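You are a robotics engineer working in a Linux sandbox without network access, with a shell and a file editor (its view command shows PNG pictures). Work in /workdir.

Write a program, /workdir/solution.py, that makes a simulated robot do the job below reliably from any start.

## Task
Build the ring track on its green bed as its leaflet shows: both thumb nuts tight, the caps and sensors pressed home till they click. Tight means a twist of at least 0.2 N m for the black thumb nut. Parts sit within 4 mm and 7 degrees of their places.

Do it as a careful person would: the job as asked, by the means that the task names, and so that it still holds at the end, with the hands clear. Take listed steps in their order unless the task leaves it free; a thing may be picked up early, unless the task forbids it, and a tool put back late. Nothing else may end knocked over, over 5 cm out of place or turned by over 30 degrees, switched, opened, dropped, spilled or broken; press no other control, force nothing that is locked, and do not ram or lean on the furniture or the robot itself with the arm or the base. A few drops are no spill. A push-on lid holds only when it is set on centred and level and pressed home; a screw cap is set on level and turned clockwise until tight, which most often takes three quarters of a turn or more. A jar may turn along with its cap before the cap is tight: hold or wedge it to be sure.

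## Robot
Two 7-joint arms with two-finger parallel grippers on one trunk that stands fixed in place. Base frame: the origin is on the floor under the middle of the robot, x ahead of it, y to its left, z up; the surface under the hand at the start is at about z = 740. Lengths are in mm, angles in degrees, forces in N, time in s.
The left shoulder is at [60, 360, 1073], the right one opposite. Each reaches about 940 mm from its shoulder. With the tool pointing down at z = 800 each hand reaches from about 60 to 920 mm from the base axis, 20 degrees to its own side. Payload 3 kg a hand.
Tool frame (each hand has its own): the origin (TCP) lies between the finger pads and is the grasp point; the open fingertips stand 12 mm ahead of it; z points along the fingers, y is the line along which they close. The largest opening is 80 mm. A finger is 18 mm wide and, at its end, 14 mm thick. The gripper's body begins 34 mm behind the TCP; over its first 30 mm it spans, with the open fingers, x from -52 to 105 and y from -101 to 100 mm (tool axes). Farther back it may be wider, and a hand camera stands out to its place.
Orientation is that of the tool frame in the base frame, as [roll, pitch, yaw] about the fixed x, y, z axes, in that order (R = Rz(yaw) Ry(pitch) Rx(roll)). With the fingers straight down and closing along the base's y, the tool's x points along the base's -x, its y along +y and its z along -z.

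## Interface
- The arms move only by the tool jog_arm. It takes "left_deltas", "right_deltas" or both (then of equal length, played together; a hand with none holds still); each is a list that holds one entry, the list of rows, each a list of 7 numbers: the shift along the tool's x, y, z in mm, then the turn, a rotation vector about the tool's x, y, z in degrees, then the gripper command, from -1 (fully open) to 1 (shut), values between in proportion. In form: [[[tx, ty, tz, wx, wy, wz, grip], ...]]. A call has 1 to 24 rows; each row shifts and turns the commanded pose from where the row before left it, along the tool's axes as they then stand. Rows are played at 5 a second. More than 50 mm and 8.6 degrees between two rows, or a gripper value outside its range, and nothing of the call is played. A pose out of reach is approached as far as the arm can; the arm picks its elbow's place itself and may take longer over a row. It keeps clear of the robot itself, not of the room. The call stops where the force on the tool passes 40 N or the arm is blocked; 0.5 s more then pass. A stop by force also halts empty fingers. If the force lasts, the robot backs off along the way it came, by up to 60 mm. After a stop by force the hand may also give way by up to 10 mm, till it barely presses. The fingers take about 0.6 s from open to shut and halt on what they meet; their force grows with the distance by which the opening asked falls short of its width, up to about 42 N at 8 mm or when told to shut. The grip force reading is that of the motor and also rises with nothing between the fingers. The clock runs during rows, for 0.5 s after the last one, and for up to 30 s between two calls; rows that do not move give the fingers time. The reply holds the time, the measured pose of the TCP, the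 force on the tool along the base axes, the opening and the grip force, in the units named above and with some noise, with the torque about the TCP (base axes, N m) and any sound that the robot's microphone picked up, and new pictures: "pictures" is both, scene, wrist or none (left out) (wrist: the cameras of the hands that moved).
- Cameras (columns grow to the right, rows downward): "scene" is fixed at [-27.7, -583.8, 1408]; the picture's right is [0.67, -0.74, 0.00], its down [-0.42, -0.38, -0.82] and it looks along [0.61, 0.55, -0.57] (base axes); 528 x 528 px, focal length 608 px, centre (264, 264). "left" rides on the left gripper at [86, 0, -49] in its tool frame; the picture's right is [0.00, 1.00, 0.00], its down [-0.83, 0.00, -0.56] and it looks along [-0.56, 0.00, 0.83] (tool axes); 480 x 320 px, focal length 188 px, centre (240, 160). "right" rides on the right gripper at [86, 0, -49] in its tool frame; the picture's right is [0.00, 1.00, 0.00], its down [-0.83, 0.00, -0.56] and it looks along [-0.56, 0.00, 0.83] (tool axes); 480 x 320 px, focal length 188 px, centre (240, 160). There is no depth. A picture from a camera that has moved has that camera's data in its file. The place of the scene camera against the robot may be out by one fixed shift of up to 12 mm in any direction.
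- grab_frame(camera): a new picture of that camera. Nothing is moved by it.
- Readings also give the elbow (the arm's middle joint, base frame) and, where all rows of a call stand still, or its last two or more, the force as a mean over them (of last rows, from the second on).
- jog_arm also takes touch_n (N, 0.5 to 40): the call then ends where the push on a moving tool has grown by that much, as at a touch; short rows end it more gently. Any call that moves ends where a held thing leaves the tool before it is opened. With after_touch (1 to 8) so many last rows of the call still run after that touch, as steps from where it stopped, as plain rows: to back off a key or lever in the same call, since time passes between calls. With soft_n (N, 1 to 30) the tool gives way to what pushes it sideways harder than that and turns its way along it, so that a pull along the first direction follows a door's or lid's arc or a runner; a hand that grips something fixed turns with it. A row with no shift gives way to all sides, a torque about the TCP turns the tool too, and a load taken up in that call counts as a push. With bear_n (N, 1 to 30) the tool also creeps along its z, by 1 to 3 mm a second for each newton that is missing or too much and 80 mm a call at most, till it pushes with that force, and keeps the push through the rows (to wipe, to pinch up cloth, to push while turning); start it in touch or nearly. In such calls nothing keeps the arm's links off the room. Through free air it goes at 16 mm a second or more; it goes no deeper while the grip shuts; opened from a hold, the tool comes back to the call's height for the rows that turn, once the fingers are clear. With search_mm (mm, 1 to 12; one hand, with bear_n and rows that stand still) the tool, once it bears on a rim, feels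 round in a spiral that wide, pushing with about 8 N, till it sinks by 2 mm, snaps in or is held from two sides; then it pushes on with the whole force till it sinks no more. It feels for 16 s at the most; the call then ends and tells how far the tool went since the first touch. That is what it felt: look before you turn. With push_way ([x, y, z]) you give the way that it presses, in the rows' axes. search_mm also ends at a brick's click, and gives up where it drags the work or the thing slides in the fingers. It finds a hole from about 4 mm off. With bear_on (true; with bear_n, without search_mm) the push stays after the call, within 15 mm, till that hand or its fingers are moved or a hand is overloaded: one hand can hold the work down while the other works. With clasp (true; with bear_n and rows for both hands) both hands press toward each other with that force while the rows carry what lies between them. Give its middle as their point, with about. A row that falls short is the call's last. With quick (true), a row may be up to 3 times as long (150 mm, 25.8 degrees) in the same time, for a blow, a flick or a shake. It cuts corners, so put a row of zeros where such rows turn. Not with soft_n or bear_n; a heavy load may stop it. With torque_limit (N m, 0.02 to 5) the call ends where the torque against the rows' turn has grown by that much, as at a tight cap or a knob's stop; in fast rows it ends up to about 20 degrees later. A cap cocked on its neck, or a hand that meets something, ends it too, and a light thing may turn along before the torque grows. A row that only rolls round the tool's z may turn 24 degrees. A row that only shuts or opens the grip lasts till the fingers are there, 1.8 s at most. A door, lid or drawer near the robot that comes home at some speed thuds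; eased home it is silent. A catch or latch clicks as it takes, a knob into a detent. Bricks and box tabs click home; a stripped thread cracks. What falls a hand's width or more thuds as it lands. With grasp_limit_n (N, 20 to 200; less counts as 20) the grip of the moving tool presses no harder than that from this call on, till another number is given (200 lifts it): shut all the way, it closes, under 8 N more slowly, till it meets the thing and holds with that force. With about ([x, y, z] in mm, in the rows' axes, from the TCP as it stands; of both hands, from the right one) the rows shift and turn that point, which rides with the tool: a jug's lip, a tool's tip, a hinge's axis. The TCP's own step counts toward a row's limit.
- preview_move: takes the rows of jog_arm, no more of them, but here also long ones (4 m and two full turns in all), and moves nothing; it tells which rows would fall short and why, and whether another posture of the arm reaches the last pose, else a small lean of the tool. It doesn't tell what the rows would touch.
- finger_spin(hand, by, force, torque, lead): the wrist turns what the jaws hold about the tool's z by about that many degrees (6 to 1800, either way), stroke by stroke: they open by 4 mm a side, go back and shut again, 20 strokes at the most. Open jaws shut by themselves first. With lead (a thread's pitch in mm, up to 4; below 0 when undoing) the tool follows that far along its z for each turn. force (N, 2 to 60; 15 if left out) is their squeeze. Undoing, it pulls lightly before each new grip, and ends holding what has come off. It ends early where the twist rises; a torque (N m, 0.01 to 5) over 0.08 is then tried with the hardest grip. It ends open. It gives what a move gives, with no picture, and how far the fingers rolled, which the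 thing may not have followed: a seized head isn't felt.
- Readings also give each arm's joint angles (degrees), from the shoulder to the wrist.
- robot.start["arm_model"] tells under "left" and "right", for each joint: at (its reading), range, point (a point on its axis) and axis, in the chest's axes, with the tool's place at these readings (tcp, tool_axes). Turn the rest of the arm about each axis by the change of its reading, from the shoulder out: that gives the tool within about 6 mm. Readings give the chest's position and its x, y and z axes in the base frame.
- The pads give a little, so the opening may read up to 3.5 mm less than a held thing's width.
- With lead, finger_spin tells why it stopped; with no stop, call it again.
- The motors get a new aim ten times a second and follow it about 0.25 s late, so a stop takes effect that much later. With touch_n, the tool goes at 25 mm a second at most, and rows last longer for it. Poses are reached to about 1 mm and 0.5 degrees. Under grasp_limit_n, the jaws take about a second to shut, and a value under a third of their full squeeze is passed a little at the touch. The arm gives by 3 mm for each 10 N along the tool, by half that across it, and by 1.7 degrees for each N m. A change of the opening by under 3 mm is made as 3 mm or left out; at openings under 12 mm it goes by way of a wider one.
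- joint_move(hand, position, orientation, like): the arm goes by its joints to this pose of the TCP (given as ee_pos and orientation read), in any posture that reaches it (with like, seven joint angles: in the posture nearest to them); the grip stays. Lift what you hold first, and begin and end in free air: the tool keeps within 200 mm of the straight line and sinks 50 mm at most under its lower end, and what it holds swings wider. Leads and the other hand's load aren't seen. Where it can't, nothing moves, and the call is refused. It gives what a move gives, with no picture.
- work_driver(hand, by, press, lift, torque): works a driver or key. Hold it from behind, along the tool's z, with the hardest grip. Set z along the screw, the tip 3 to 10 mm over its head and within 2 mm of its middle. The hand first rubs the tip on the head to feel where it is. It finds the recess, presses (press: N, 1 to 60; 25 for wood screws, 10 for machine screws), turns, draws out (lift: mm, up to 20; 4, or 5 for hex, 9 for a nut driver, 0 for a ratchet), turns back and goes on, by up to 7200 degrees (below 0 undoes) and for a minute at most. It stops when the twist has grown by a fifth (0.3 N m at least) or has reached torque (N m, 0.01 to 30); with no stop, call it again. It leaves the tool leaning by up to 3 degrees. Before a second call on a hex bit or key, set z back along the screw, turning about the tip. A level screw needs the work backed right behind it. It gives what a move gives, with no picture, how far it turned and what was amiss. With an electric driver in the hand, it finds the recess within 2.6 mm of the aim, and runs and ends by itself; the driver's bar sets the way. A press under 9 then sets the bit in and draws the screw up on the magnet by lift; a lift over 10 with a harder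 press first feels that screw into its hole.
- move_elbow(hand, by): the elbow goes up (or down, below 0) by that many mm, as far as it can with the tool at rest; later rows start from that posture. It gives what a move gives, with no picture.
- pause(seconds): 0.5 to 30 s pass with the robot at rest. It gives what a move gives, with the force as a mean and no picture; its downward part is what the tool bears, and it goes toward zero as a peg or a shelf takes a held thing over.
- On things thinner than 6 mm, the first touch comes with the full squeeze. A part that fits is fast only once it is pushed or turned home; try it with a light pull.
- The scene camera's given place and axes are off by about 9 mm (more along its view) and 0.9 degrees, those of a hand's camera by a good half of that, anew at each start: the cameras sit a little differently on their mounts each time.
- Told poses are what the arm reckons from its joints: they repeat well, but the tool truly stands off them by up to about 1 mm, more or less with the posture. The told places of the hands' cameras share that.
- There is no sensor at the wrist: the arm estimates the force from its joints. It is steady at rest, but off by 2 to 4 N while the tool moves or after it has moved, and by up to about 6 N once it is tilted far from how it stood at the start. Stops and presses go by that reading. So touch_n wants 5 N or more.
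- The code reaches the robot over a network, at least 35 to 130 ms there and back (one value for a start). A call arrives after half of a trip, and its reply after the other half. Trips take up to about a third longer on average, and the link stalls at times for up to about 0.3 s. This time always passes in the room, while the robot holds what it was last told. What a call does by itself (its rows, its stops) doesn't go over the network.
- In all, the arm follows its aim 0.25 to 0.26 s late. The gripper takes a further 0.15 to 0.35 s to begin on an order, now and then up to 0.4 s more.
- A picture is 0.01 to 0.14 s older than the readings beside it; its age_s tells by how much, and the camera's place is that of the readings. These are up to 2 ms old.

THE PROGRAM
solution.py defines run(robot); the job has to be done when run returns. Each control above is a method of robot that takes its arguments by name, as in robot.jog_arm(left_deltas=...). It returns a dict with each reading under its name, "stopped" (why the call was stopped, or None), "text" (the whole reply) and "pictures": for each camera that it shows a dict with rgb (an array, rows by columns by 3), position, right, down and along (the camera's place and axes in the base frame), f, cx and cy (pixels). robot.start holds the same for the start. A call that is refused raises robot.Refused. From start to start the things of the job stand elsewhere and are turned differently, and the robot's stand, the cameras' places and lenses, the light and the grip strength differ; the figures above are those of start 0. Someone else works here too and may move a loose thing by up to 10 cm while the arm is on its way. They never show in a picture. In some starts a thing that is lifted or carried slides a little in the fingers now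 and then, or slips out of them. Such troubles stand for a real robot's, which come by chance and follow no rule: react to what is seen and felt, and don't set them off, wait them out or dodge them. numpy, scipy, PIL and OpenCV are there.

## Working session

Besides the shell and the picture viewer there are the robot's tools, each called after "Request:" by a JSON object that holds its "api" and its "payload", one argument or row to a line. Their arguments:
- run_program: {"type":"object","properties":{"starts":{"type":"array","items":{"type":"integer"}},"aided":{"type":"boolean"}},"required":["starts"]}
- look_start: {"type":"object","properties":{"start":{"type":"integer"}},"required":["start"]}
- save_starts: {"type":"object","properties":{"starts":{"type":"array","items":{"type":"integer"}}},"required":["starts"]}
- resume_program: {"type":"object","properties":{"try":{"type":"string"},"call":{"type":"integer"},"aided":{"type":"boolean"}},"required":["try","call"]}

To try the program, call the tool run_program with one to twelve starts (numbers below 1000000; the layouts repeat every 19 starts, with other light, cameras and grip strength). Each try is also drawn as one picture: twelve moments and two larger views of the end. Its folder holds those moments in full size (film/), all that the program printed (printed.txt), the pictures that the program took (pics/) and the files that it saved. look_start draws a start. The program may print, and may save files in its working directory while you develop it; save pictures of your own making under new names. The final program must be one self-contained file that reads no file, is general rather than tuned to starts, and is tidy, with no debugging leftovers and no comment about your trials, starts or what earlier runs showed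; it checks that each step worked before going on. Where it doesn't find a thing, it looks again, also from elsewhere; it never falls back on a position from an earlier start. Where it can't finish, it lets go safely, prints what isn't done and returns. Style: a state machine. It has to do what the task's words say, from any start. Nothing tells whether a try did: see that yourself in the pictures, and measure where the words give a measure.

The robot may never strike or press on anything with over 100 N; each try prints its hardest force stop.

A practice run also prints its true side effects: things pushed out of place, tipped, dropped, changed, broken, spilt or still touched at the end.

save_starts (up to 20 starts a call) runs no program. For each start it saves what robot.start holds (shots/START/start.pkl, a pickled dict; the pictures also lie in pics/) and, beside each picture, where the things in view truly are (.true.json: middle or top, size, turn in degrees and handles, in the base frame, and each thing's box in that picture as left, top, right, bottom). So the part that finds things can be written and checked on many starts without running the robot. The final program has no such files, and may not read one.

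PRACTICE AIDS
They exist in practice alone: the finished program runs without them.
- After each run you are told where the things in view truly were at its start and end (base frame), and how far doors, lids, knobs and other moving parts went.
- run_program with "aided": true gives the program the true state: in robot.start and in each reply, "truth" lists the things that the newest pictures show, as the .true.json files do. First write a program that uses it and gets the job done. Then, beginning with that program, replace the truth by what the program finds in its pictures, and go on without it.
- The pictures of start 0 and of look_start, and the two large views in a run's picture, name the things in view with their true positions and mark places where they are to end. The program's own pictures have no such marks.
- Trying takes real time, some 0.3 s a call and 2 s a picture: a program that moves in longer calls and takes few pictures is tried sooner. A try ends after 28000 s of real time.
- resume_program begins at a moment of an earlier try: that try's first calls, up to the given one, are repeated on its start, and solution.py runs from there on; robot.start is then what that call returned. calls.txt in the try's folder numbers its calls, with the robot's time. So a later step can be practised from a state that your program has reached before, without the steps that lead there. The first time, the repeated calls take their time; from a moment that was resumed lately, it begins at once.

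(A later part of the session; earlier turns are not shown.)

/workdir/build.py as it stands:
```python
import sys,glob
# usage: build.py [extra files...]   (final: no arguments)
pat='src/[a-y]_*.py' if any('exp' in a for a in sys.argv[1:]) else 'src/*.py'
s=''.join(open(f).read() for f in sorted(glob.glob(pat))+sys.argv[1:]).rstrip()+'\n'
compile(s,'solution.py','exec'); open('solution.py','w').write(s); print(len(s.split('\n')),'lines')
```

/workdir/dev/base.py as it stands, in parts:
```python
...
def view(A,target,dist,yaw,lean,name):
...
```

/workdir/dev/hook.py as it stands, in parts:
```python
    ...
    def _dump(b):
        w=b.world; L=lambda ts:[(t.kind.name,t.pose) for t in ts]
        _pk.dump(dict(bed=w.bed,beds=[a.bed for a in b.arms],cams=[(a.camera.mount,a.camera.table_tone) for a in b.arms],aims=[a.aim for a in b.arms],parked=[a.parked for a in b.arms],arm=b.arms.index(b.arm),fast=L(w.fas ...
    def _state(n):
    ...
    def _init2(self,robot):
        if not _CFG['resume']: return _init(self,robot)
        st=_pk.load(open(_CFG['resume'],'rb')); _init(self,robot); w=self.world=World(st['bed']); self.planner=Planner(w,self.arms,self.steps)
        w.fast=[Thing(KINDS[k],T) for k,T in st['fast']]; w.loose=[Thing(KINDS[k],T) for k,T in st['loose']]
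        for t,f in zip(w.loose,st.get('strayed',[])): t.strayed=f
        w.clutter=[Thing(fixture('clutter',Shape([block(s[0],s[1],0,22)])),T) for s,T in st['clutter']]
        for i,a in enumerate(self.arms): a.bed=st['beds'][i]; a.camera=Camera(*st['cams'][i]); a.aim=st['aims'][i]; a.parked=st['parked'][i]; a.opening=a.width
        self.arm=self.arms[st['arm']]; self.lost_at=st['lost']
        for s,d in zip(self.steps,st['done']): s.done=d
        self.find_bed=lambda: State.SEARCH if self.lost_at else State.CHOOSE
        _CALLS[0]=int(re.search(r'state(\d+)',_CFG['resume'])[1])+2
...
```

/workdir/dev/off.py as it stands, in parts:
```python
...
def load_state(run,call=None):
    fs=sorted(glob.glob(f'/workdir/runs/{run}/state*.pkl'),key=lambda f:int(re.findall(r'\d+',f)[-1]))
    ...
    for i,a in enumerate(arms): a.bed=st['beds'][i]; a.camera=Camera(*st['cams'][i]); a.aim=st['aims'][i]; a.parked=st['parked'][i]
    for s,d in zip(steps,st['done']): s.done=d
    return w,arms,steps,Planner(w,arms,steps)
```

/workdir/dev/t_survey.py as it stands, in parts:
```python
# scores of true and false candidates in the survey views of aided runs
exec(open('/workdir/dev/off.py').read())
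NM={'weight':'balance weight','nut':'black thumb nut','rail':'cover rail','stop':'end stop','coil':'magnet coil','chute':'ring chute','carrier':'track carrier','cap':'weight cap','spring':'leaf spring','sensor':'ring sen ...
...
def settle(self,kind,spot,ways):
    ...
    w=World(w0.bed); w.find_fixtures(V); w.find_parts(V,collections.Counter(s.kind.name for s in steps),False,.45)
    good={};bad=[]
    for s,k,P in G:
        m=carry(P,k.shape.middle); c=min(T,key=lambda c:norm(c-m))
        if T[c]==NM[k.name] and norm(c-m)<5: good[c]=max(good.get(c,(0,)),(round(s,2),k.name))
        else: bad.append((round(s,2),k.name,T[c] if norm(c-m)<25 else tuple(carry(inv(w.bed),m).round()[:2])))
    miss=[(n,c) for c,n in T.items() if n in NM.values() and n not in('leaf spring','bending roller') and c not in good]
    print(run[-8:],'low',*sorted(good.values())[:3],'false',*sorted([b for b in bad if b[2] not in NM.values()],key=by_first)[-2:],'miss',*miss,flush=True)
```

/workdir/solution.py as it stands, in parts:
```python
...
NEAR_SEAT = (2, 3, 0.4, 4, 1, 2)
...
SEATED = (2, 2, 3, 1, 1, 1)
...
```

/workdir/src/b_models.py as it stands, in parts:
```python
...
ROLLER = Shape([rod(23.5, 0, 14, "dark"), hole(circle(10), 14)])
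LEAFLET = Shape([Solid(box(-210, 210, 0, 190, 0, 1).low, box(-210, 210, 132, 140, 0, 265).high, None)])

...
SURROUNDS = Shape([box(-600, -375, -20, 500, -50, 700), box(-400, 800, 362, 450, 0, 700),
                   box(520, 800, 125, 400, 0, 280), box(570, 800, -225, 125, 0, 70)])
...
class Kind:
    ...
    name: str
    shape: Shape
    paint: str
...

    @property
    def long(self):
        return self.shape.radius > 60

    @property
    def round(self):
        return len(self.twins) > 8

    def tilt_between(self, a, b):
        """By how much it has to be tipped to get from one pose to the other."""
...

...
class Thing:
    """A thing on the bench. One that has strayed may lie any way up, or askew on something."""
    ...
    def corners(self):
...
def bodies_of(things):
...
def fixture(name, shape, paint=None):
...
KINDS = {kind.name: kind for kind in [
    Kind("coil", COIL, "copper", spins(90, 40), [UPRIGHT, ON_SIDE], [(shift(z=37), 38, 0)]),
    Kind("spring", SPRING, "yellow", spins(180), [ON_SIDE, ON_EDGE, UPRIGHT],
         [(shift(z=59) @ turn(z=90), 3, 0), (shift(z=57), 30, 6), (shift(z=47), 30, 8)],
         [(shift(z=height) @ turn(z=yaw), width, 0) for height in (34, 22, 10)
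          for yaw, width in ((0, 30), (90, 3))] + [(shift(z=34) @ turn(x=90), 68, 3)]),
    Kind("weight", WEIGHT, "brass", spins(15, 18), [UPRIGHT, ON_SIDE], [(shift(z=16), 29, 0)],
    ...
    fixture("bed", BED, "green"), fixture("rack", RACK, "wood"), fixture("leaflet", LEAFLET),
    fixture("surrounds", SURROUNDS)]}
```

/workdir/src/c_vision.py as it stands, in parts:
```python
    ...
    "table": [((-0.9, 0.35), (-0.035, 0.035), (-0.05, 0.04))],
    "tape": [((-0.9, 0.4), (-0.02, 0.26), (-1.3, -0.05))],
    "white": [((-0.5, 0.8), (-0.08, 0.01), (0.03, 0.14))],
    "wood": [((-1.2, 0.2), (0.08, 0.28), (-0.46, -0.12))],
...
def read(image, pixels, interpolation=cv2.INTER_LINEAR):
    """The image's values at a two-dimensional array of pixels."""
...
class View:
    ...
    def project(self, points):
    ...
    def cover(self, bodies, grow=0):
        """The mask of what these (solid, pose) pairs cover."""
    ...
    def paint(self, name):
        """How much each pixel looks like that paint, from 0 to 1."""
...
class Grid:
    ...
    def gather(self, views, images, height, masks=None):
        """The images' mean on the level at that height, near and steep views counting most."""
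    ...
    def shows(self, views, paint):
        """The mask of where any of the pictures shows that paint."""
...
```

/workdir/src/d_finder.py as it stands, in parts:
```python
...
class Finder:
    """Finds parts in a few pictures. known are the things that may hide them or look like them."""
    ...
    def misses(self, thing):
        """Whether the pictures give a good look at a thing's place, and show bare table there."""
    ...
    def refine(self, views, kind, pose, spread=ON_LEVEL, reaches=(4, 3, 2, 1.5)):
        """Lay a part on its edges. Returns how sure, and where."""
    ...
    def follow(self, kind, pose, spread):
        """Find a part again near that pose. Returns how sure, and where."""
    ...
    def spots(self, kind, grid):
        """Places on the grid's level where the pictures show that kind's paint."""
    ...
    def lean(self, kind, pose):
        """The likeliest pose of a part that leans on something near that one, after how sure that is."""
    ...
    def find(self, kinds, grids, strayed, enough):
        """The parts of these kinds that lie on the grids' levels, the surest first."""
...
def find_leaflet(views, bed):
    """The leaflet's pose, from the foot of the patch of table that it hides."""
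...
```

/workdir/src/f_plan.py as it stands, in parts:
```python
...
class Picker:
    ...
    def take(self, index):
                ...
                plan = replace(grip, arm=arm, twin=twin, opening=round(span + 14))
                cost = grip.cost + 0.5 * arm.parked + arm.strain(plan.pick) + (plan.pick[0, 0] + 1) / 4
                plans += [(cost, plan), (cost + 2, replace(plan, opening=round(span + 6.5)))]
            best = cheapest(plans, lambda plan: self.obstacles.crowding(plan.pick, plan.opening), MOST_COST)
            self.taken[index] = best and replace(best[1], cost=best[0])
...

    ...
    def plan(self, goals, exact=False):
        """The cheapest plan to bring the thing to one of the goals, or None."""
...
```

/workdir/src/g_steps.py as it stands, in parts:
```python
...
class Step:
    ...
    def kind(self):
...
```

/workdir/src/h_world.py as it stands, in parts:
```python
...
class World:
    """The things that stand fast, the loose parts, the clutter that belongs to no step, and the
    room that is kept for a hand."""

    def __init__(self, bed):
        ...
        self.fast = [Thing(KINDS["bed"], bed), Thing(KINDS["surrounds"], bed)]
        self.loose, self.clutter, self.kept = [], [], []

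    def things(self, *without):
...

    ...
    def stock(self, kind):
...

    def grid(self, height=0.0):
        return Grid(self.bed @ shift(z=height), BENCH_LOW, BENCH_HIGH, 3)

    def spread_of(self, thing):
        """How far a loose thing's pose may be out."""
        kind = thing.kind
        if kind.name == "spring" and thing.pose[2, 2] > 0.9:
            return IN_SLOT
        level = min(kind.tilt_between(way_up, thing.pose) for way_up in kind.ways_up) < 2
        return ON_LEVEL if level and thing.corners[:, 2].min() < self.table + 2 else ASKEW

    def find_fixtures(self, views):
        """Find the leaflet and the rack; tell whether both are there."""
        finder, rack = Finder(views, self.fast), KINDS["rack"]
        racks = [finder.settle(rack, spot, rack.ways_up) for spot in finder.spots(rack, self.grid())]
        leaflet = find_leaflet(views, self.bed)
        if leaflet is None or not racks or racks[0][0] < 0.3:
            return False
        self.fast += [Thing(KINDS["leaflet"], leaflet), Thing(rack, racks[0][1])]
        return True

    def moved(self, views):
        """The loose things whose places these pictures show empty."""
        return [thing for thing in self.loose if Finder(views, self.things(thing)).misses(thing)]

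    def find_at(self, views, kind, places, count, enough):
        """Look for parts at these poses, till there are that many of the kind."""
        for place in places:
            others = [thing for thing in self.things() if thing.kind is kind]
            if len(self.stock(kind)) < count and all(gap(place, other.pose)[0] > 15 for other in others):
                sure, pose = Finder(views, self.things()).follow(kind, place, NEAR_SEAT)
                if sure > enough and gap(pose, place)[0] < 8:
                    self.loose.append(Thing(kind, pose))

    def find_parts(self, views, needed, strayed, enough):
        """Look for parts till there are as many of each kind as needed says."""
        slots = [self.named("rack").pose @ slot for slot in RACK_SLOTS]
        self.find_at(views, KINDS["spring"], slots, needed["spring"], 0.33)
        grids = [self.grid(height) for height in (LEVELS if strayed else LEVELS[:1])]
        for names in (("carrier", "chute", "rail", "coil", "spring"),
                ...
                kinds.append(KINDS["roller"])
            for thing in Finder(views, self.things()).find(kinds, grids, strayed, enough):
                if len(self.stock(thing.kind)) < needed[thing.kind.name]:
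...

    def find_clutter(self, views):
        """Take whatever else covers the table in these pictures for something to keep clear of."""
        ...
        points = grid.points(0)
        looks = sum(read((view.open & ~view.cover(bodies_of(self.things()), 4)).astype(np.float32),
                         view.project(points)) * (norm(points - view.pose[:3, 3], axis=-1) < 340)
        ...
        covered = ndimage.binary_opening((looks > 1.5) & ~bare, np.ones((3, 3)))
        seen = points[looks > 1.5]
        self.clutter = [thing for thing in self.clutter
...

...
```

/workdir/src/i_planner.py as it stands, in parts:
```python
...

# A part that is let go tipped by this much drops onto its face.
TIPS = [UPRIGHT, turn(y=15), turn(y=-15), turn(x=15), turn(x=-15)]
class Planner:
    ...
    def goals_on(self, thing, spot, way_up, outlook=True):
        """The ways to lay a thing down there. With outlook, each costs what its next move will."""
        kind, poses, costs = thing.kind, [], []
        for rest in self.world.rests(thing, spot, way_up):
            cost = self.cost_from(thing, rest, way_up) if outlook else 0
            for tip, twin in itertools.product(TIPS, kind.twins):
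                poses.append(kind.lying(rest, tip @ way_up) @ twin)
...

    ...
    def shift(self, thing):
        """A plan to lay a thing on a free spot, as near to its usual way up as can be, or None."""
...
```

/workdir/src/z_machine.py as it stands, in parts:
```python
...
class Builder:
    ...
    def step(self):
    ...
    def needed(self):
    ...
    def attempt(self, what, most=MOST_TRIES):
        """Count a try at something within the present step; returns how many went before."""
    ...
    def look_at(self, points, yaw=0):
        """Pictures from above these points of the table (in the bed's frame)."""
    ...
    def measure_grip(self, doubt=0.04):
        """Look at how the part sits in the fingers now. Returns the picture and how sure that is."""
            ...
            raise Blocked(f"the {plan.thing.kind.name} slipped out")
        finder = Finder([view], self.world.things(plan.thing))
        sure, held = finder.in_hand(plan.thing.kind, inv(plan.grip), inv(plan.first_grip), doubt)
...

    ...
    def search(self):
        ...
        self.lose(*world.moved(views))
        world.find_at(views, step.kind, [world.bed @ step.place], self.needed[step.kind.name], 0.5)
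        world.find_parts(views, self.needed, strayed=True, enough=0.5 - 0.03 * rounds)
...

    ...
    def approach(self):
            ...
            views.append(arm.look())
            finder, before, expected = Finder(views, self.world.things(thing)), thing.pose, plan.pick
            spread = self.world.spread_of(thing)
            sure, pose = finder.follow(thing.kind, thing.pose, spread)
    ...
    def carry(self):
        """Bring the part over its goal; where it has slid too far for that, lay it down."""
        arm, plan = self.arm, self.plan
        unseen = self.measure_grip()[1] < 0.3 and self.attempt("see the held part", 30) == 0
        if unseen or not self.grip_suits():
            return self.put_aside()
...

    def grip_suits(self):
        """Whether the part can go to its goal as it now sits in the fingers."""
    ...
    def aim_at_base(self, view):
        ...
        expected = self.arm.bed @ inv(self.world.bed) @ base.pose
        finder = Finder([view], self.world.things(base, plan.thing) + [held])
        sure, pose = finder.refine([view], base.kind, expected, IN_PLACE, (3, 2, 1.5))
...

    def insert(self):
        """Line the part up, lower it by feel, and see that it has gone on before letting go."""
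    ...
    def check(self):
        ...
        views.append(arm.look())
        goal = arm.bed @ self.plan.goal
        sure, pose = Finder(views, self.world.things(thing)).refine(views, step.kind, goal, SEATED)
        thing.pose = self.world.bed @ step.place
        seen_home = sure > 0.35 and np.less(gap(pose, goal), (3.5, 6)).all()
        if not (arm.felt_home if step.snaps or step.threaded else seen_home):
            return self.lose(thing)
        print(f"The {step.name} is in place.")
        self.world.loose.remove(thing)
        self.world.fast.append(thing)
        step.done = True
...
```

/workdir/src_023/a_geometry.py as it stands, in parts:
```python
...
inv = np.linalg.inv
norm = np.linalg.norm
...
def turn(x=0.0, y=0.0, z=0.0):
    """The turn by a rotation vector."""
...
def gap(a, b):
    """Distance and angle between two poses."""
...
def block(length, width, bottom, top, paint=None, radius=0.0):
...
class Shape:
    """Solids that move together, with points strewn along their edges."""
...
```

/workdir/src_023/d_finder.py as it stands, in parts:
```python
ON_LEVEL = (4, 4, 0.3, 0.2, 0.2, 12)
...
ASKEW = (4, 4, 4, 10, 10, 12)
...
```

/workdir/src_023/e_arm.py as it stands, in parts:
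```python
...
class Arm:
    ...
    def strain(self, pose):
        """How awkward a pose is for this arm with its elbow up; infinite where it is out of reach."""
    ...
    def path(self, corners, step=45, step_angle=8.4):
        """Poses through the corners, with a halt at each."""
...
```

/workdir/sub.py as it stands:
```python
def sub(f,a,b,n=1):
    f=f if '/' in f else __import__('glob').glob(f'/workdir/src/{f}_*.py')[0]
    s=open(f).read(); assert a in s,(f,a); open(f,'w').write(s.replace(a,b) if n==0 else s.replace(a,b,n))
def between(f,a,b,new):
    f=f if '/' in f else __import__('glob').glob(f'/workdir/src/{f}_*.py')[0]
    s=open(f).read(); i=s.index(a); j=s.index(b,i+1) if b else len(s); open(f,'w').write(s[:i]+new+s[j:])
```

View /workdir/v/a.png

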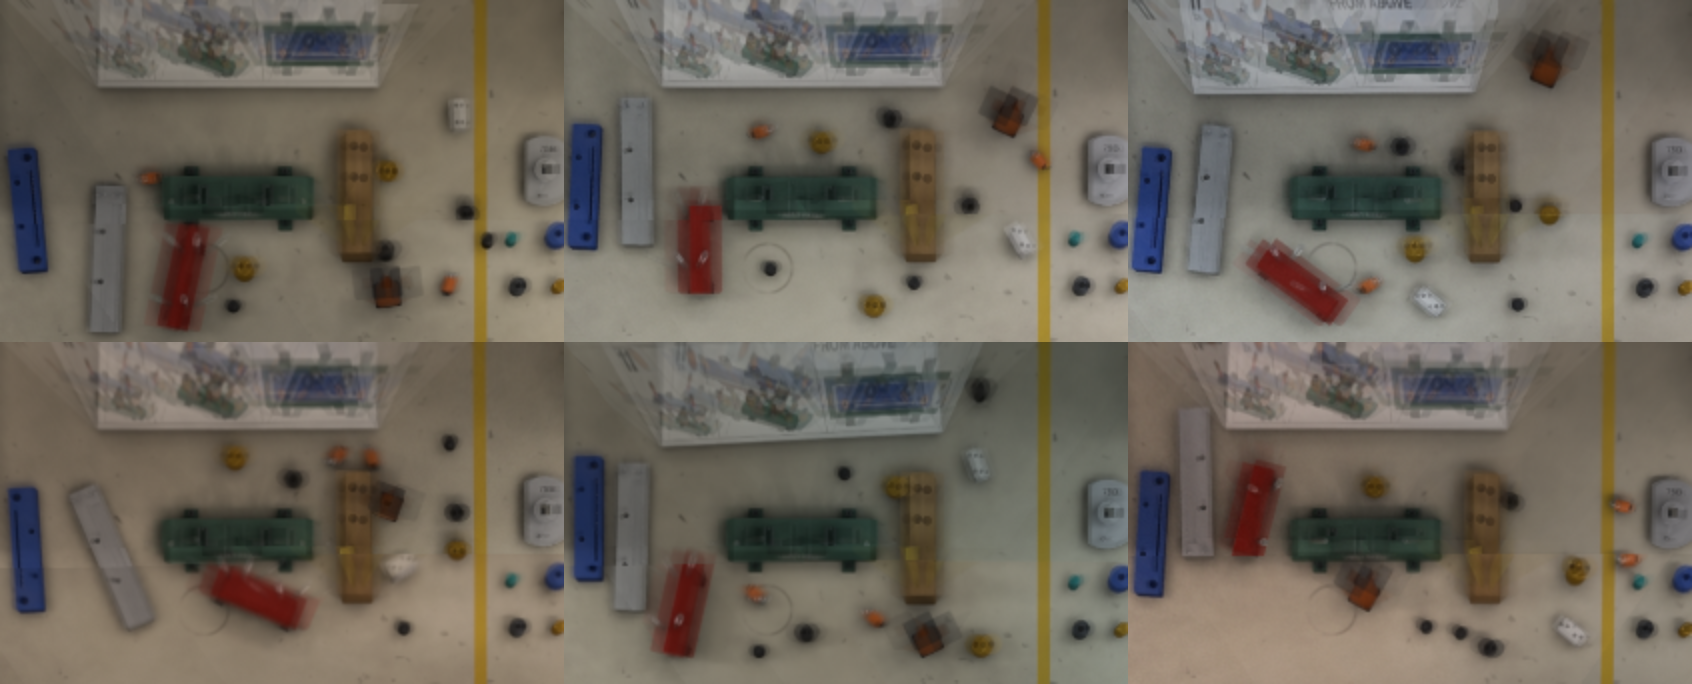

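```bash
cd /workdir && cp -r src /tmp/src_before && cat > /tmp/e.py <<'E'
import sys,re; sys.path.insert(0,'/workdir')
from sub import *
sub('b','''LEAFLET = Shape(''','''TAPE = Shape([block(19, 640, -2, -1, "yellow")])
LEAFLET = Shape(''')
sub('b','''    fixture("surrounds", SURROUNDS)]}''','''    fixture("tape", TAPE), fixture("surrounds", SURROUNDS)]}''')
sub('h','''    """The things that stand fast, the loose parts, the clutter that belongs to no step, and the
    room that is kept for a hand."""
''','''    """The things that stand fast, the tape on the bench, the loose parts, the clutter that belongs
    to no step, and the room that is kept for a hand."""
''')
sub('h',"self.loose, self.clutter, self.kept = [], [], []","self.tape, self.loose, self.clutter, self.kept = [], [], [], []")
sub('h','''    def grid(self''','''    def finder(self, views, *without, more=()):
        return Finder(views, self.things(*without) + self.tape + list(more))

    def grid(self''')
between('h','    def spread_of','    def find_parts','''    def spread_of(self, thing):
        """How far a loose thing's pose may be out."""
        level = min(thing.kind.tilt_between(way_up, thing.pose) for way_up in thing.kind.ways_up) < 2
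        return ON_LEVEL if level and thing.corners[:, 2].min() < self.table + 2 else ASKEW

    def find_fixtures(self, views):
        """Find the tape, the leaflet and the rack; tell whether the last two are there."""
        grid = self.grid()
        stripe = np.median(grid.gather(views, [view.paint("yellow") for view in views], 0), 0) > 0.4
        if stripe.any():
            self.tape = [Thing(KINDS["tape"], self.bed @ shift(np.median(grid.x[0, stripe]), grid.y.mean()))]
        finder, rack = self.finder(views), KINDS["rack"]
        racks = [finder.settle(rack, spot, rack.ways_up) for spot in finder.spots(rack, grid)]
        leaflet = find_leaflet(views, self.bed)
        if leaflet is None or not racks or racks[0][0] < 0.3:
            return False
        self.fast += [Thing(KINDS["leaflet"], leaflet), Thing(rack, racks[0][1])]
        return True

    def moved(self, views):
        """The loose things whose places these pictures show empty."""
        return [thing for thing in self.loose if self.finder(views, thing).misses(thing)]

    def find_at(self, views, kind, places, count, strayed):
        """Look for parts at these poses, or strayed ones askew there, till there are that many."""
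        for place in places:
            others = [thing for thing in self.things() if thing.kind is kind]
            if len(self.stock(kind)) < count and all(gap(place, other.pose)[0] > 15 for other in others):
                finder = self.finder(views)
                sure, pose = finder.follow(kind, place, NEAR_SEAT)
                if strayed:
                    sure, pose = max((sure, pose), finder.lean(kind, pose), key=by_first)
                if sure > (0.5 if strayed else 0.33) and gap(pose, place)[0] < 10:
                    self.loose.append(Thing(kind, pose, strayed and gap(pose, place)[1] > 10))

''')
sub('h','needed["spring"], 0.33)','needed["spring"], strayed)')
sub('h','Finder(views, self.things()).find(','self.finder(views).find(')
between('h','        looks = sum(','        seen = points','''        known = bodies_of(self.things() + self.tape)
        looks = sum(read((view.open & ~view.cover(known, 4)).astype(np.float32), view.project(points))
                    * (norm(points - view.pose[:3, 3], axis=-1) < 340) for view in views)
        covered = ndimage.binary_opening((looks > 1.5) & ~grid.shows(views, "table"), np.ones((3, 3)))
''')
sub('c','''    "tape": [((-0.9, 0.4), (-0.02, 0.26), (-1.3, -0.05))],
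''','')
sub('z','Finder([view], self.world.things(plan.thing))','self.world.finder([view], plan.thing)')
sub('z','Finder(views, self.world.things(thing))','self.world.finder(views, thing)',0)
sub('z','Finder([view], self.world.things(base, plan.thing) + [held])','self.world.finder([view], base, plan.thing, more=[held])')
sub('z','self.needed[step.kind.name], 0.5)','self.needed[step.kind.name], strayed=True)')
sub('z','spread = self.world.spread_of(thing)','spread = EDGE_ON if plan.edge_on else self.world.spread_of(thing)')
sub('f','''    @property
    def pick(self):''','''    @property
    def edge_on(self):
        """Whether the thing is a plate held by its faces, of which the camera sees only the edge."""
        return self.width < 6

    @property
    def pick(self):''')
sub('f',"cost = grip.cost + 0.5 * arm.parked + arm.strain(plan.pick) + (plan.pick[0, 0] + 1) / 4\n","cost = grip.cost + 0.5 * arm.parked + arm.strain(plan.pick) + (plan.pick[0, 0] + 1) / 4\n                cost += 15 * (plan.edge_on and plan.thing.strayed)\n")
sub('/workdir/dev/hook.py','IN_SLOT','EDGE_ON')
sub('/workdir/dev/hook.py',"lost=b.lost_at)","lost=b.lost_at,strayed=[t.strayed for t in w.loose])")
sub('/workdir/dev/hook.py',"        for t,f in zip(w.loose","        w.tape=[Thing(KINDS['tape'],w.bed@shift(363,43))]\n        for t,f in zip(w.loose")
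sub('/workdir/dev/off.py',"    for s,d in zip(steps","    w.tape=[Thing(KINDS['tape'],w.bed@shift(363,43))]\n    for t,f in zip(w.loose,st.get('strayed',[])): t.strayed=f\n    for s,d in zip(steps")
sub('/workdir/dev/t_survey.py',"    good={};bad=[]","    w.find_clutter(V); CL=lambda w:[tuple(carry(inv(w.bed),t.middle)[:2].round().astype(int).tolist()) for t in w.clutter if carry(inv(w.bed),t.middle)[0]<395]\n    good={};bad=[]")
sub('/workdir/dev/t_survey.py',"'miss',*miss,","'miss',*miss,'n',len(w.loose),'tape',[carry(inv(w.bed),t.middle)[0].round().item() for t in w.tape],'clutter',CL(w),CL(w0),")
sub('/workdir/dev/t_survey.py',"round(s,2)","round(float(s),2)",0)
sub('/workdir/dev/t_survey.py',".round()[:2])))",".round()[:2].tolist())))")
E
python /tmp/e.py; python build.py; python dev/lint.py; ls runs | cut -c1-3 | uniq -c | tr '\n' ' '; (python dev/t_survey.py 026 030 > /tmp/s1.txt &  python dev/t_survey.py 019 020 021 022 023 024 025 > /tmp/s2.txt; wait); cat /tmp/s1.txt /tmp/s2.txt | tr -d "'"
```

```text
2099 lines
shadows width .block 152
shadows width .pinches_at 326
shadows width .finger_solids 392
shadows width .View.__init__ 426
shadows yaw .Grid.place 584
shadows width .Grid.best_rectangle 605
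shadows yaw .Grid.best_rectangle 605
shadows yaw .Finder.settle 824
shadows yaw .find_leaflet 899
shadows yaw .Arm.roll 980
shadows width .Arm.open 1067
shadows width .grips_of 1249
shadows yaw .World.find_clutter 1458
shadows yaw .World.rests 1491
shadows yaw .Builder.look_at 1732
shadows yaw .Builder.calibrate 1792
lines>110: []
      1 002       1 003       1 004       1 005      10 006       1 007       1 008       1 009       1 010       1 011       1 012       1 013       1 014       2 015       6 016       1 017       4 018       2 019       1 020       1 021       4 022       7 023       7 024       4 025      10 026       1 027       1 028       1 029       4 030       2 031       1 032 start132 low (0.57, cap) (0.63, stop) (0.64, sensor) false (0.38, stop, (451.0, 77.0)) (0.39, stop, (443.0, 14.0)) miss n 15 tape [362.0] clutter [] []
start136 low (0.65, stop) (0.67, sensor) (0.68, cap) false (0.36, stop, (447.0, 78.0)) (0.4, stop, (443.0, 14.0)) miss n 15 tape [363.0] clutter [] []
start137 low (0.66, sensor) (0.66, sensor) (0.69, nut) false (0.35, stop, (439.0, 66.0)) (0.41, stop, (441.0, 13.0)) miss n 15 tape [362.0] clutter [] []
start138 low (0.54, cap) (0.55, cap) (0.55, sensor) false (0.36, stop, (447.0, 80.0)) (0.39, stop, (449.0, 15.0)) miss n 15 tape [362.0] clutter [] []
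start139 low (0.62, sensor) (0.63, sensor) (0.66, cap) false (0.38, stop, (449.0, 75.0)) (0.39, stop, (442.0, 12.0)) miss n 15 tape [363.0] clutter [] []
start140 low (0.51, nut) (0.51, sensor) (0.55, sensor) false (0.44, stop, (-189.0, 179.0)) (0.45, stop, (-189.0, 179.0)) miss n 15 tape [362.0] clutter [] []
start141 low (0.67, cap) (0.7, cap) (0.7, nut) false (0.48, stop, (-26.0, -12.0)) (0.49, stop, (-372.0, -199.0)) miss n 15 tape [362.0] clutter [] []
start142 low (0.59, sensor) (0.6, sensor) (0.66, cap) false (0.37, stop, (451.0, 74.0)) (0.4, stop, (441.0, 12.0)) miss n 15 tape [363.0] clutter [(298, -15)] [(298, -15)]
start143 low (0.6, cap) (0.62, cap) (0.63, nut) false (0.41, stop, (450.0, 78.0)) (0.45, stop, (443.0, 15.0)) miss n 15 tape [362.0] clutter [] []
start144 low (0.57, sensor) (0.64, cap) (0.65, roller) false (0.4, nut, (-98.0, 11.0)) (0.42, stop, (442.0, 12.0)) miss n 15 tape [362.0] clutter [] []
start145 low (0.64, roller) (0.65, sensor) (0.65, sensor) false (0.43, stop, (444.0, 13.0)) (0.47, stop, (-9.0, -10.0)) miss n 15 tape [362.0] clutter [] []
start146 low (0.57, sensor) (0.58, cap) (0.61, sensor) false (0.39, stop, (451.0, 77.0)) (0.4, stop, (443.0, 14.0)) miss n 15 tape [363.0] clutter [] []
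start147 low (0.6, sensor) (0.61, roller) (0.62, sensor) false (0.43, sensor, (196.0, 71.0)) (0.55, stop, (60.0, 22.0)) miss n 15 tape [362.0] clutter [] []
start148 low (0.61, sensor) (0.63, nut) (0.65, cap) false (0.39, stop, (449.0, 74.0)) (0.39, stop, (442.0, 12.0)) miss n 15 tape [366.0] clutter [] []
_start98 low (0.62, cap) (0.62, cap) (0.63, sensor) false (0.41, stop, (443.0, 13.0)) (0.44, sensor, (188.0, 82.0)) miss n 15 tape [363.0] clutter [] [(363, -197), (364, 143), (364, 191)]
_start99 low (0.65, sensor) (0.67, cap) (0.68, cap) false (0.45, nut, (-99.0, 8.0)) (0.45, sensor, (190.0, 33.0)) miss n 15 tape [362.0] clutter [] [(361, -184)]Traceback (most recent call last):
  File "/workdir/dev/t_survey.py", line 11, in <module>
    run=d.split('/')[-1]; w0,arms,steps,pl=load_state(run,60); V=[rv(run,n) for n in range(13,23)]; G.clear()
                                           ~~~~~~~~~~^^^^^^^^
  File "<string>", line 44, in load_state
IndexError: list index out of range
```

```bash
cd /workdir && cat > /tmp/e.py <<'E'
import sys,re; sys.path.insert(0,'/workdir')
from sub import *
sub('b',"""[(shift(z=height) @ turn(z=yaw), width, 0) for height in (34, 22, 10)
          for yaw, width in ((0, 30), (90, 3))] + [(shift(z=34) @ turn(x=90), 68, 3)]),""","""[(shift(z=34), 30, 0), (shift(z=22), 30, 0), (shift(z=10), 30, 0),
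          (shift(z=34) @ turn(z=90), 3, 0), (shift(z=34) @ turn(x=90), 68, 3)]),""")
E
python /tmp/e.py; python build.py; python dev/lint.py; (python dev/t_survey.py 022 023 > /tmp/s1.txt &  python dev/t_survey.py 024 025 > /tmp/s2.txt; wait); cat /tmp/s1.txt /tmp/s2.txt | tr -d "'" | sed 's/ false.* miss/ miss/'
```

```text
2099 lines
lines>110: []
start101 low (0.57, sensor) (0.59, sensor) (0.64, cap) miss n 15 tape [362.0] clutter [] [(363, -199)]
start116 low (0.55, cap) (0.59, sensor) (0.61, sensor) miss n 15 tape [362.0] clutter [] []
start119 low (0.62, cap) (0.62, sensor) (0.62, sensor) miss n 15 tape [363.0] clutter [] []
start121 low (0.6, sensor) (0.65, cap) (0.68, cap) miss n 15 tape [362.0] clutter [] []
start129 low (0.6, sensor) (0.61, nut) (0.63, cap) miss n 15 tape [363.0] clutter [] []
start130 low (0.55, cap) (0.63, sensor) (0.64, weight) miss n 15 tape [362.0] clutter [] []
start131 low (0.54, sensor) (0.57, cap) (0.59, cap) miss n 15 tape [366.0] clutter [] []
start132 low (0.58, cap) (0.6, sensor) (0.65, sensor) miss n 15 tape [363.0] clutter [] []
start132 low (0.58, cap) (0.58, sensor) (0.59, stop) miss n 15 tape [362.0] clutter [] []
start133 low (0.7, cap) (0.7, cap) (0.71, roller) miss n 15 tape [362.0] clutter [] []
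start134 low (0.49, cap) (0.6, roller) (0.61, cap) miss n 15 tape [362.0] clutter [] []
start135 low (0.62, cap) (0.64, sensor) (0.68, roller) miss n 15 tape [362.0] clutter [] []Traceback (most recent call last):
  File "/workdir/dev/t_survey.py", line 11, in <module>
    run=d.split('/')[-1]; w0,arms,steps,pl=load_state(run,60); V=[rv(run,n) for n in range(13,23)]; G.clear()
                                           ~~~~~~~~~~^^^^^^^^
  File "<string>", line 44, in load_state
IndexError: list index out of range
```

```bash
cd /workdir && cat > /tmp/e.py <<'E'
import sys,re; sys.path.insert(0,'/workdir')
from sub import *
sub('i','''        kind, poses, costs = thing.kind, [], []
''','''        kind, poses, costs = thing.kind, [], []
        tips = [tip for tip in TIPS if not kind.plate or abs((tip @ way_up)[2, 0]) > 0.2]
''')
sub('i','itertools.product(TIPS, kind.twins)','itertools.product(tips, kind.twins)')
sub('i','# A part that is let go tipped by this much drops onto its face.','# A part that is let go tipped by this much sinks onto its face; a plate is never left on its edge.')
sub('b','''    @property
    def round(self):''','''    @property
    def plate(self):
        return np.ptp(self.shape.corners[:, 0]) < 6

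    @property
    def round(self):''')
sub('z','''        unseen = self.measure_grip()[1] < 0.3 and self.attempt("see the held part", 30) == 0
        if unseen or not self.grip_suits():''','''        unseen = self.measure_grip()[1] < 0.3 and not plan.edge_on
        if unseen and self.attempt("see the held part", 30) == 0 or not self.grip_suits():''')
between('z','        goal = arm.bed @ self.plan.goal','        thing.pose = self.world.bed @ step.place','''        goal = arm.bed @ self.plan.goal
        sure, pose = self.world.finder(views, thing).refine(views, step.kind, goal, SEATED)
        if self.plan.edge_on:
            views = self.look_at([(step.place[0, 3] + aside, -30) for aside in (-60, 80)])
            finder = self.world.finder(views, thing)
            sure_askew, askew = finder.lean(step.kind, pose)
            if sure_askew > finder.refine(views, step.kind, pose, SEATED)[0] + 0.05:
                pose = askew
''')
E
python /tmp/e.py; ./bd drop=1 kinds=spring until=right_spring; cat dev/t_plan.py | head -30
```

```text
2222 lines
# offline planning of whole jobs. usage: t_plan.py layouts... [rN = random moves seed]
exec(open('/workdir/dev/off.py').read())
NM={k:v.lower() for k,v in NAMES.items()}
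class R: pass
def make(s,seed=None):
    r=R(); r.start=pickle.load(open(f'shots/{s}/start.pkl','rb')); arms=[Arm(r,'left'),Arm(r,'right')]; bed=true_bed(s); w=World(bed); rng=np.random.default_rng(s if seed is None else seed)
    for a in arms: a.bed=bed; a.aim=shift(300,430*a.outward,1030)@DOWN
    lf=[t for t in truth(s) if 'ring track leaflet' in t['name']]
    L=shift(lf[0]['centre'][0]-95,lf[0]['centre'][1],740)@turn(z=lf[0]['yaw']) if lf else bed@shift(0,160)
    w.fast+=[Thing(KINDS['leaflet'],L),Thing(KINDS['rack'],bed@shift(178,0))]
    for t in truth(s):
        if t['name'] in NM:
            k=KINDS[NM[t['name']]]; spot=shift(*t['centre'][:2],740)@turn(z=t['yaw']+(90 if k.name=='sensor' else 0))
            w.loose.append(Thing(k,shift(z=6)@spot if k.name=='spring' else k.lying(spot,k.ways_up[0])))
    steps=leaflet_steps()
    def drop(k,c,rad,tumble=False):
        while True:
            p=c+rng.uniform(-rad,rad,2); T=k.lying(bed@shift(*p)@turn(z=rng.uniform(0,360)),k.ways_up[rng.integers(len(k.ways_up)) if tumble and k.name!='rail' else 0]); C=carry(inv(bed)@T,k.shape.corners)[:,:2]
            if (C>BENCH_LOW).all() and (C<(430,230)).all() and w.obstacles().clearance(k.shape.bodies,T)>3: w.loose.append(Thing(k,T)); return
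            rad+=.2
    for n,c in collections.Counter(st.kind.name for st in steps).items():
        while len(w.stock(KINDS[n]))<c: drop(KINDS[n],np.array([50,0]),250)
    return w,arms,steps,drop,rng
def job(s,seed=None,verbose=False):
    w,arms,steps,drop,rng=make(s,seed); P=Planner(w,arms,steps); t0=time.time(); out=[]; uv=lambda p:str(carry(inv(w.bed),p)[:2].round().astype(int).tolist())
    for st in steps:
        fell=seed is not None and rng.random()<.3
        if fell:
            t=w.stock(st.kind)[0]; w.loose.remove(t); drop(t.kind,carry(inv(w.bed),t.middle)[:2]*rng.uniform(.3,1),50,True)
        for i in range(12):
```

Request:
{"api": "run_program", "payload": {
  "starts": [145,147,148,151,152,153],
  "aided": true
}}

```text
start 145: the program ran to its end; ended at 276 s after 183 calls; force stops 0; side effects: none; picture: runs/033_start145/film.png
truly, at the start (base frame, mm): leaf spring middle [524.0, -136.0, 780.0], turned -90.0 degrees; leaf spring middle [572.0, -140.0, 780.0], turned -90.0 degrees; magnet coil middle [429.0, -130.0, 760.0], turned -126.0 degrees; balance weight middle [447.0, -200.0, 749.0], turned 101.0 degrees; balance weight middle [691.0, 45.0, 749.0], turned 176.0 degrees; track carrier middle [482.0, 14.0, 768.0], turned -76.0 degrees; ring chute middle [495.0, 251.0, 750.0], turned -148.0 degrees; cover rail middle [648.0, 291.0, 744.0], turned -84.0 degrees; end stop middle [544.0, -312.0, 747.0], turned 52.0 degrees; weight cap middle [737.0, -199.0, 746.0], turned -25.0 degrees; weight cap middle [720.0, -260.0, 746.0], turned -144.0 degrees; black thumb nut middle [724.0, -103.0, 749.0], turned 161.0 degrees; black thumb nut middle [670.0, -97.0, 749.0], turned 37.0 degrees; ring sensor middle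 [503.0, -238.0, 748.0], turned -170.0 degrees; ring sensor middle [455.0, -280.0, 748.0], turned -178.0 degrees; bending roller middle [459.0, -377.0, 747.0], turned -90.0 degrees
truly, at the end (base frame, mm): leaf spring middle [594.0, 93.0, 797.0], turned -90.0 degrees; leaf spring middle [574.0, -122.0, 764.0], turned 91.0 degrees; magnet coil middle [594.0, 40.0, 780.0], turned -90.0 degrees; balance weight middle [447.0, -200.0, 749.0], turned 101.0 degrees; balance weight middle [691.0, 45.0, 749.0], turned 176.0 degrees; track carrier middle [482.0, 14.0, 768.0], turned -76.0 degrees; ring chute middle [495.0, 251.0, 750.0], turned -148.0 degrees; cover rail middle [648.0, 291.0, 744.0], turned -84.0 degrees; end stop middle [544.0, -312.0, 747.0], turned 52.0 degrees; weight cap middle [737.0, -199.0, 746.0], turned -25.0 degrees; weight cap middle [720.0, -260.0, 746.0], turned -144.0 degrees; black thumb nut middle [724.0, -103.0, 749.0], turned 161.0 degrees; black thumb nut middle [670.0, -97.0, 749.0], turned 37.0 degrees; ring sensor middle [503.0, -238.0, 748.0], turned -170.0 degrees; ring sensor middle [455.0, -280.0, 748.0], turned -178.0 degrees; ring track leaflet middle [856.0, 40.0, 873.0], turned -90.0 degrees
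carry: injected drop
approach: -1.05 is not a number from -1 to 1
recover: -1.05 is not a number from -1 to 1
recover: -1.05 is not a number from -1 to 1
recover: -1.05 is not a number from -1 to 1
recover: -1.05 is not a number from -1 to 1
recover: -1.05 is not a number from -1 to 1
recover: -1.05 is not a number from -1 to 1
recover: -1.05 is not a number from -1 to 1
recover: -1.05 is not a number from -1 to 1
recover: -1.05 is not a number from -1 to 1
recover: -1.05 is not a number from -1 to 1
recover: -1.05 is not a number from -1 to 1
recover: -1.05 is not a number from -1 to 1
recover: -1.05 is not a number from -1 to 1
recover: -1.05 is not a number from -1 to 1
Giving up: too many tries to get past a stop
Not done: right spring, left weight, right weight, left cap, right cap, carrier, chute, rail, left nut, right

start 147: the program ran to its end; ended at 512 s after 285 calls; force stops 1, the hardest at 40 N; side effects: none; picture: runs/033_start147/film.png
truly, at the start (base frame, mm): leaf spring middle [674.0, -186.0, 780.0], turned -90.0 degrees; leaf spring middle [722.0, -190.0, 780.0], turned -90.0 degrees; magnet coil middle [601.0, -317.0, 760.0], turned 91.0 degrees; balance weight middle [617.0, -11.0, 749.0], turned 140.0 degrees; balance weight middle [633.0, -131.0, 749.0], turned -119.0 degrees; track carrier middle [617.0, 88.0, 768.0], turned 38.0 degrees; ring chute middle [658.0, 241.0, 750.0], turned 2.0 degrees; cover rail middle [727.0, 307.0, 744.0], turned -1.0 degrees; end stop middle [806.0, -233.0, 747.0], turned 9.0 degrees; weight cap middle [819.0, 9.0, 746.0], turned -41.0 degrees; weight cap middle [704.0, -352.0, 746.0], turned 96.0 degrees; black thumb nut middle [775.0, -353.0, 749.0], turned 100.0 degrees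; black thumb nut middle [794.0, -298.0, 749.0], turned 35.0 degrees; ring sensor middle [885.0, -98.0, 748.0], turned 40.0 degrees; ring sensor middle [840.0, 126.0, 748.0], turned -89.0 degrees; bending roller middle [609.0, -427.0, 747.0], turned -90.0 degrees
truly, at the end (base frame, mm): leaf spring middle [744.0, 43.0, 797.0], turned -90.0 degrees; leaf spring middle [744.0, -63.0, 797.0], turned 90.0 degrees; magnet coil middle [744.0, -10.0, 780.0], turned -180.0 degrees; balance weight middle [617.0, -11.0, 749.0], turned 140.0 degrees; balance weight middle [633.0, -131.0, 749.0], turned -119.0 degrees; track carrier middle [617.0, 88.0, 768.0], turned 38.0 degrees; ring chute middle [658.0, 241.0, 750.0], turned 2.0 degrees; cover rail middle [727.0, 307.0, 744.0], turned -1.0 degrees; end stop middle [806.0, -233.0, 747.0], turned 9.0 degrees; weight cap middle [565.0, -79.0, 746.0], turned 174.0 degrees; weight cap middle [704.0, -352.0, 746.0], turned 96.0 degrees; black thumb nut middle [775.0, -353.0, 749.0], turned 100.0 degrees; black thumb nut middle [794.0, -298.0, 749.0], turned 35.0 degrees; ring sensor middle [566.0, -172.0, 748.0], turned 2.0 degrees; ring sensor middle [757.0, 161.0, 748.0], turned 31.0 degrees; ring track leaflet middle [1006.0, -10.0, 873.0], turned -90.0 degrees
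carry: injected drop
carry: injected drop

start 148: the program ran to its end; ended at 270 s after 183 calls; force stops 0; side effects: none; picture: runs/033_start148/film.png
truly, at the start (base frame, mm): leaf spring middle [574.0, -186.0, 780.0], turned -90.0 degrees; leaf spring middle [622.0, -190.0, 780.0], turned -90.0 degrees; magnet coil middle [562.0, 8.0, 760.0], turned -167.0 degrees; balance weight middle [681.0, -290.0, 749.0], turned 84.0 degrees; balance weight middle [580.0, -257.0, 749.0], turned 117.0 degrees; track carrier middle [667.0, 156.0, 768.0], turned -164.0 degrees; ring chute middle [644.0, 233.0, 750.0], turned 0.0 degrees; cover rail middle [636.0, 300.0, 744.0], turned 4.0 degrees; end stop middle [502.0, -52.0, 747.0], turned 82.0 degrees; weight cap middle [518.0, -200.0, 746.0], turned -165.0 degrees; weight cap middle [534.0, -367.0, 746.0], turned 170.0 degrees; black thumb nut middle [559.0, -71.0, 749.0], turned -114.0 degrees; black thumb nut middle [740.0, -116.0, 749.0], turned 132.0 degrees; ring sensor middle [628.0, -368.0, 748.0], turned 10.0 degrees; ring sensor middle [503.0, -2.0, 748.0], turned 146.0 degrees; roller cap middle [579.0, -417.0, 746.0], turned -90.0 degrees
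truly, at the end (base frame, mm): leaf spring middle [644.0, -63.0, 797.0], turned -90.0 degrees; leaf spring middle [644.0, 43.0, 797.0], turned -90.0 degrees; magnet coil middle [644.0, -10.0, 780.0], turned -90.0 degrees; balance weight middle [681.0, -290.0, 749.0], turned 84.0 degrees; balance weight middle [580.0, -257.0, 749.0], turned 117.0 degrees; track carrier middle [667.0, 156.0, 768.0], turned -164.0 degrees; ring chute middle [644.0, 233.0, 750.0], turned 0.0 degrees; cover rail middle [636.0, 300.0, 744.0], turned 4.0 degrees; end stop middle [502.0, -52.0, 747.0], turned 82.0 degrees; weight cap middle [518.0, -200.0, 746.0], turned -165.0 degrees; weight cap middle [534.0, -367.0, 746.0], turned 170.0 degrees; black thumb nut middle [559.0, -71.0, 749.0], turned -114.0 degrees; black thumb nut middle [740.0, -116.0, 749.0], turned 132.0 degrees; ring sensor middle [628.0, -368.0, 748.0], turned 10.0 degrees; ring sensor middle [503.0, -2.0, 748.0], turned 146.0 degrees; ring track leaflet middle [906.0, -10.0, 873.0], turned -90.0 degrees
carry: injected drop
carry: injected drop

start 151: the program ran to its end; ended at 495 s after 279 calls; force stops 0; side effects: none; picture: runs/033_start151/film.png
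truly, at the start (base frame, mm): leaf spring middle [474.0, -186.0, 780.0], turned -90.0 degrees; leaf spring middle [522.0, -190.0, 780.0], turned -90.0 degrees; magnet coil middle [400.0, -233.0, 760.0], turned 7.0 degrees; balance weight middle [434.0, -19.0, 749.0], turned -131.0 degrees; balance weight middle [584.0, -233.0, 749.0], turned 54.0 degrees; track carrier middle [414.0, 71.0, 768.0], turned 168.0 degrees; ring chute middle [453.0, 185.0, 750.0], turned -2.0 degrees; cover rail middle [525.0, 304.0, 744.0], turned 5.0 degrees; end stop middle [665.0, -339.0, 747.0], turned -87.0 degrees; weight cap middle [382.0, -2.0, 746.0], turned -77.0 degrees; weight cap middle [477.0, -382.0, 746.0], turned 99.0 degrees; black thumb nut middle [458.0, -231.0, 749.0], turned -104.0 degrees; black thumb nut middle [522.0, -351.0, 749.0], turned 34.0 degrees; ring sensor middle [574.0, 122.0, 748.0], turned 98.0 degrees; ring sensor middle [412.0, -325.0, 748.0], turned -18.0 degrees; ring track leaflet middle [806.0, -10.0, 873.0], turned -90.0 degrees
truly, at the end (base frame, mm): leaf spring middle [544.0, 43.0, 797.0], turned -90.0 degrees; leaf spring middle [525.0, -184.0, 764.0], turned -66.0 degrees; magnet coil middle [544.0, -10.0, 780.0], turned 90.0 degrees; balance weight middle [434.0, -19.0, 749.0], turned -131.0 degrees; balance weight middle [584.0, -233.0, 749.0], turned 54.0 degrees; track carrier middle [414.0, 71.0, 768.0], turned 168.0 degrees; ring chute middle [453.0, 185.0, 750.0], turned -2.0 degrees; cover rail middle [525.0, 304.0, 744.0], turned 5.0 degrees; end stop middle [665.0, -339.0, 747.0], turned -87.0 degrees; weight cap middle [382.0, -2.0, 746.0], turned -77.0 degrees; weight cap middle [477.0, -382.0, 746.0], turned 99.0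 degrees; black thumb nut middle [458.0, -231.0, 749.0], turned -104.0 degrees; black thumb nut middle [522.0, -351.0, 749.0], turned 34.0 degrees; ring sensor middle [574.0, 122.0, 748.0], turned 98.0 degrees; ring sensor middle [412.0, -325.0, 748.0], turned -18.0 degrees; ring track leaflet middle [806.0, -10.0, 873.0], turned -90.0 degrees
carry: injected drop
Giving up: too many tries to find the missing parts
Not done: right spring, left weight, right weight, left cap, right cap, carrier, chute, rail, left nut, right

start 152: the program ran to its end; ended at 422 s after 266 calls; force stops 0; side effects: none; picture: runs/033_start152/film.png
truly, at the start (base frame, mm): leaf spring middle [524.0, -186.0, 780.0], turned -90.0 degrees; leaf spring middle [572.0, -190.0, 780.0], turned -90.0 degrees; magnet coil middle [689.0, -99.0, 760.0], turned 20.0 degrees; balance weight middle [433.0, -54.0, 749.0], turned -80.0 degrees; balance weight middle [570.0, -248.0, 749.0], turned -41.0 degrees; track carrier middle [707.0, 65.0, 768.0], turned -91.0 degrees; ring chute middle [643.0, 246.0, 750.0], turned -2.0 degrees; cover rail middle [464.0, 234.0, 744.0], turned -72.0 degrees; end stop middle [500.0, -336.0, 747.0], turned -7.0 degrees; weight cap middle [648.0, -326.0, 746.0], turned 102.0 degrees; weight cap middle [696.0, -298.0, 746.0], turned -16.0 degrees; black thumb nut middle [491.0, -278.0, 749.0], turned 117.0 degrees; black thumb nut middle [571.0, -384.0, 749.0], turned -147.0 degrees; ring sensor middle [703.0, -363.0, 748.0], turned -128.0 degrees; ring sensor middle [658.0, 39.0, 748.0], turned -63.0 degrees; bending roller middle [459.0, -427.0, 747.0], turned -90.0 degrees
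truly, at the end (base frame, mm): leaf spring middle [594.0, 43.0, 797.0], turned -90.0 degrees; leaf spring middle [584.0, -232.0, 762.0], turned 90.0 degrees; magnet coil middle [594.0, -10.0, 780.0], turned 90.0 degrees; balance weight middle [433.0, -54.0, 749.0], turned -80.0 degrees; balance weight middle [570.0, -248.0, 749.0], turned -41.0 degrees; track carrier middle [707.0, 65.0, 768.0], turned -91.0 degrees; ring chute middle [643.0, 246.0, 750.0], turned -2.0 degrees; cover rail middle [464.0, 234.0, 744.0], turned -72.0 degrees; end stop middle [500.0, -336.0, 747.0], turned -7.0 degrees; weight cap middle [648.0, -326.0, 746.0], turned 102.0 degrees; weight cap middle [696.0, -298.0, 746.0], turned -16.0 degrees; black thumb nut middle [491.0, -278.0, 749.0], turned 117.0 degrees; black thumb nut middle [571.0, -384.0, 749.0], turned -147.0 degrees; ring sensor middle [703.0, -363.0, 748.0], turned -128.0 degrees; ring sensor middle [456.0, 54.0, 748.0], turned 49.0 degrees; ring track leaflet middle [859.0, -13.0, 873.0], turned -91.0 degrees
carry: injected drop
lift: the right arm was stopped: stopped in row 4 (right hand): the held thing left the tool; the commanded po
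carry: injected drop
approach: -1.05 is not a number from -1 to 1
recover: -1.05 is not a number from -1 to 1
recover: -1.05 is not a number from -1 to 1
recover: -1.05 is not a number from -1 to 1
recover: -1.05 is not a number from -1 to 1
recover: -1.05 is not a number from -1 to 1
recover: -1.05 is not a number from -1 to 1
recover: -1.05 is not a number from -1 to 1
recover: -1.05 is not a number from -1 to 1
recover: -1.05 is not a number from -1 to 1
recover: -1.05 is not a number from -1 to 1
recover: -1.05 is not a number from -1 to 1
recover: -1.05 is not a number from -1 to 1
Giving up: too many tries to get past a stop
Not done: right spring, left weight, right weight, left cap, right cap, carrier, chute, rail, left nut, right

start 153: the program ran to its end; ended at 547 s after 300 calls; force stops 0; side effects: none; picture: runs/033_start153/film.png
truly, at the start (base frame, mm): leaf spring middle [474.0, -86.0, 780.0], turned -90.0 degrees; leaf spring middle [522.0, -90.0, 780.0], turned -90.0 degrees; magnet coil middle [389.0, -122.0, 760.0], turned -140.0 degrees; balance weight middle [391.0, 33.0, 749.0], turned 88.0 degrees; balance weight middle [486.0, 94.0, 749.0], turned -127.0 degrees; track carrier middle [565.0, 230.0, 768.0], turned 170.0 degrees; ring chute middle [574.0, 332.0, 750.0], turned 2.0 degrees; cover rail middle [484.0, 398.0, 744.0], turned -179.0 degrees; end stop middle [585.0, -160.0, 747.0], turned 21.0 degrees; weight cap middle [520.0, -51.0, 746.0], turned -16.0 degrees; weight cap middle [487.0, -186.0, 746.0], turned -126.0 degrees; black thumb nut middle [466.0, -19.0, 749.0], turned 86.0 degrees; black thumb nut middle [638.0, 14.0, 749.0], turned 49.0 degrees; ring sensor middle [592.0, -269.0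, 748.0], turned -109.0 degrees; ring sensor middle [500.0, 195.0, 748.0], turned 176.0 degrees; ring track leaflet middle [806.0, 90.0, 873.0], turned -90.0 degrees
truly, at the end (base frame, mm): leaf spring middle [544.0, 143.0, 797.0], turned -90.0 degrees; leaf spring middle [544.0, 37.0, 797.0], turned -90.0 degrees; magnet coil middle [544.0, 90.0, 780.0], turned -90.0 degrees; balance weight middle [391.0, 33.0, 749.0], turned 88.0 degrees; balance weight middle [486.0, 94.0, 749.0], turned -127.0 degrees; track carrier middle [374.0, 281.0, 768.0], turned 90.0 degrees; ring chute middle [574.0, 332.0, 750.0], turned 2.0 degrees; cover rail middle [484.0, 398.0, 744.0], turned -179.0 degrees; end stop middle [585.0, -160.0, 747.0], turned 21.0 degrees; weight cap middle [487.0, -186.0, 746.0], turned -126.0 degrees; black thumb nut middle [466.0, -19.0, 749.0], turned 86.0 degrees; black thumb nut middle [638.0, 14.0, 749.0], turned 49.0 degrees; ring sensor middle [592.0, -269.0, 748.0], turned -109.0 degrees; ring sensor middle [411.0, 111.0, 748.0], turned -120.0 degrees; ring track leaflet middle [806.0, 90.0, 873.0], turned -90.0 degrees; wire clamp middle [409.0, -387.0, 748.0], turned -90.0 degrees
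carry: injected drop
lift: the left arm was stopped: stopped in row 4 (left hand): the held thing left the tool; the commanded pose
carry: injected drop
```

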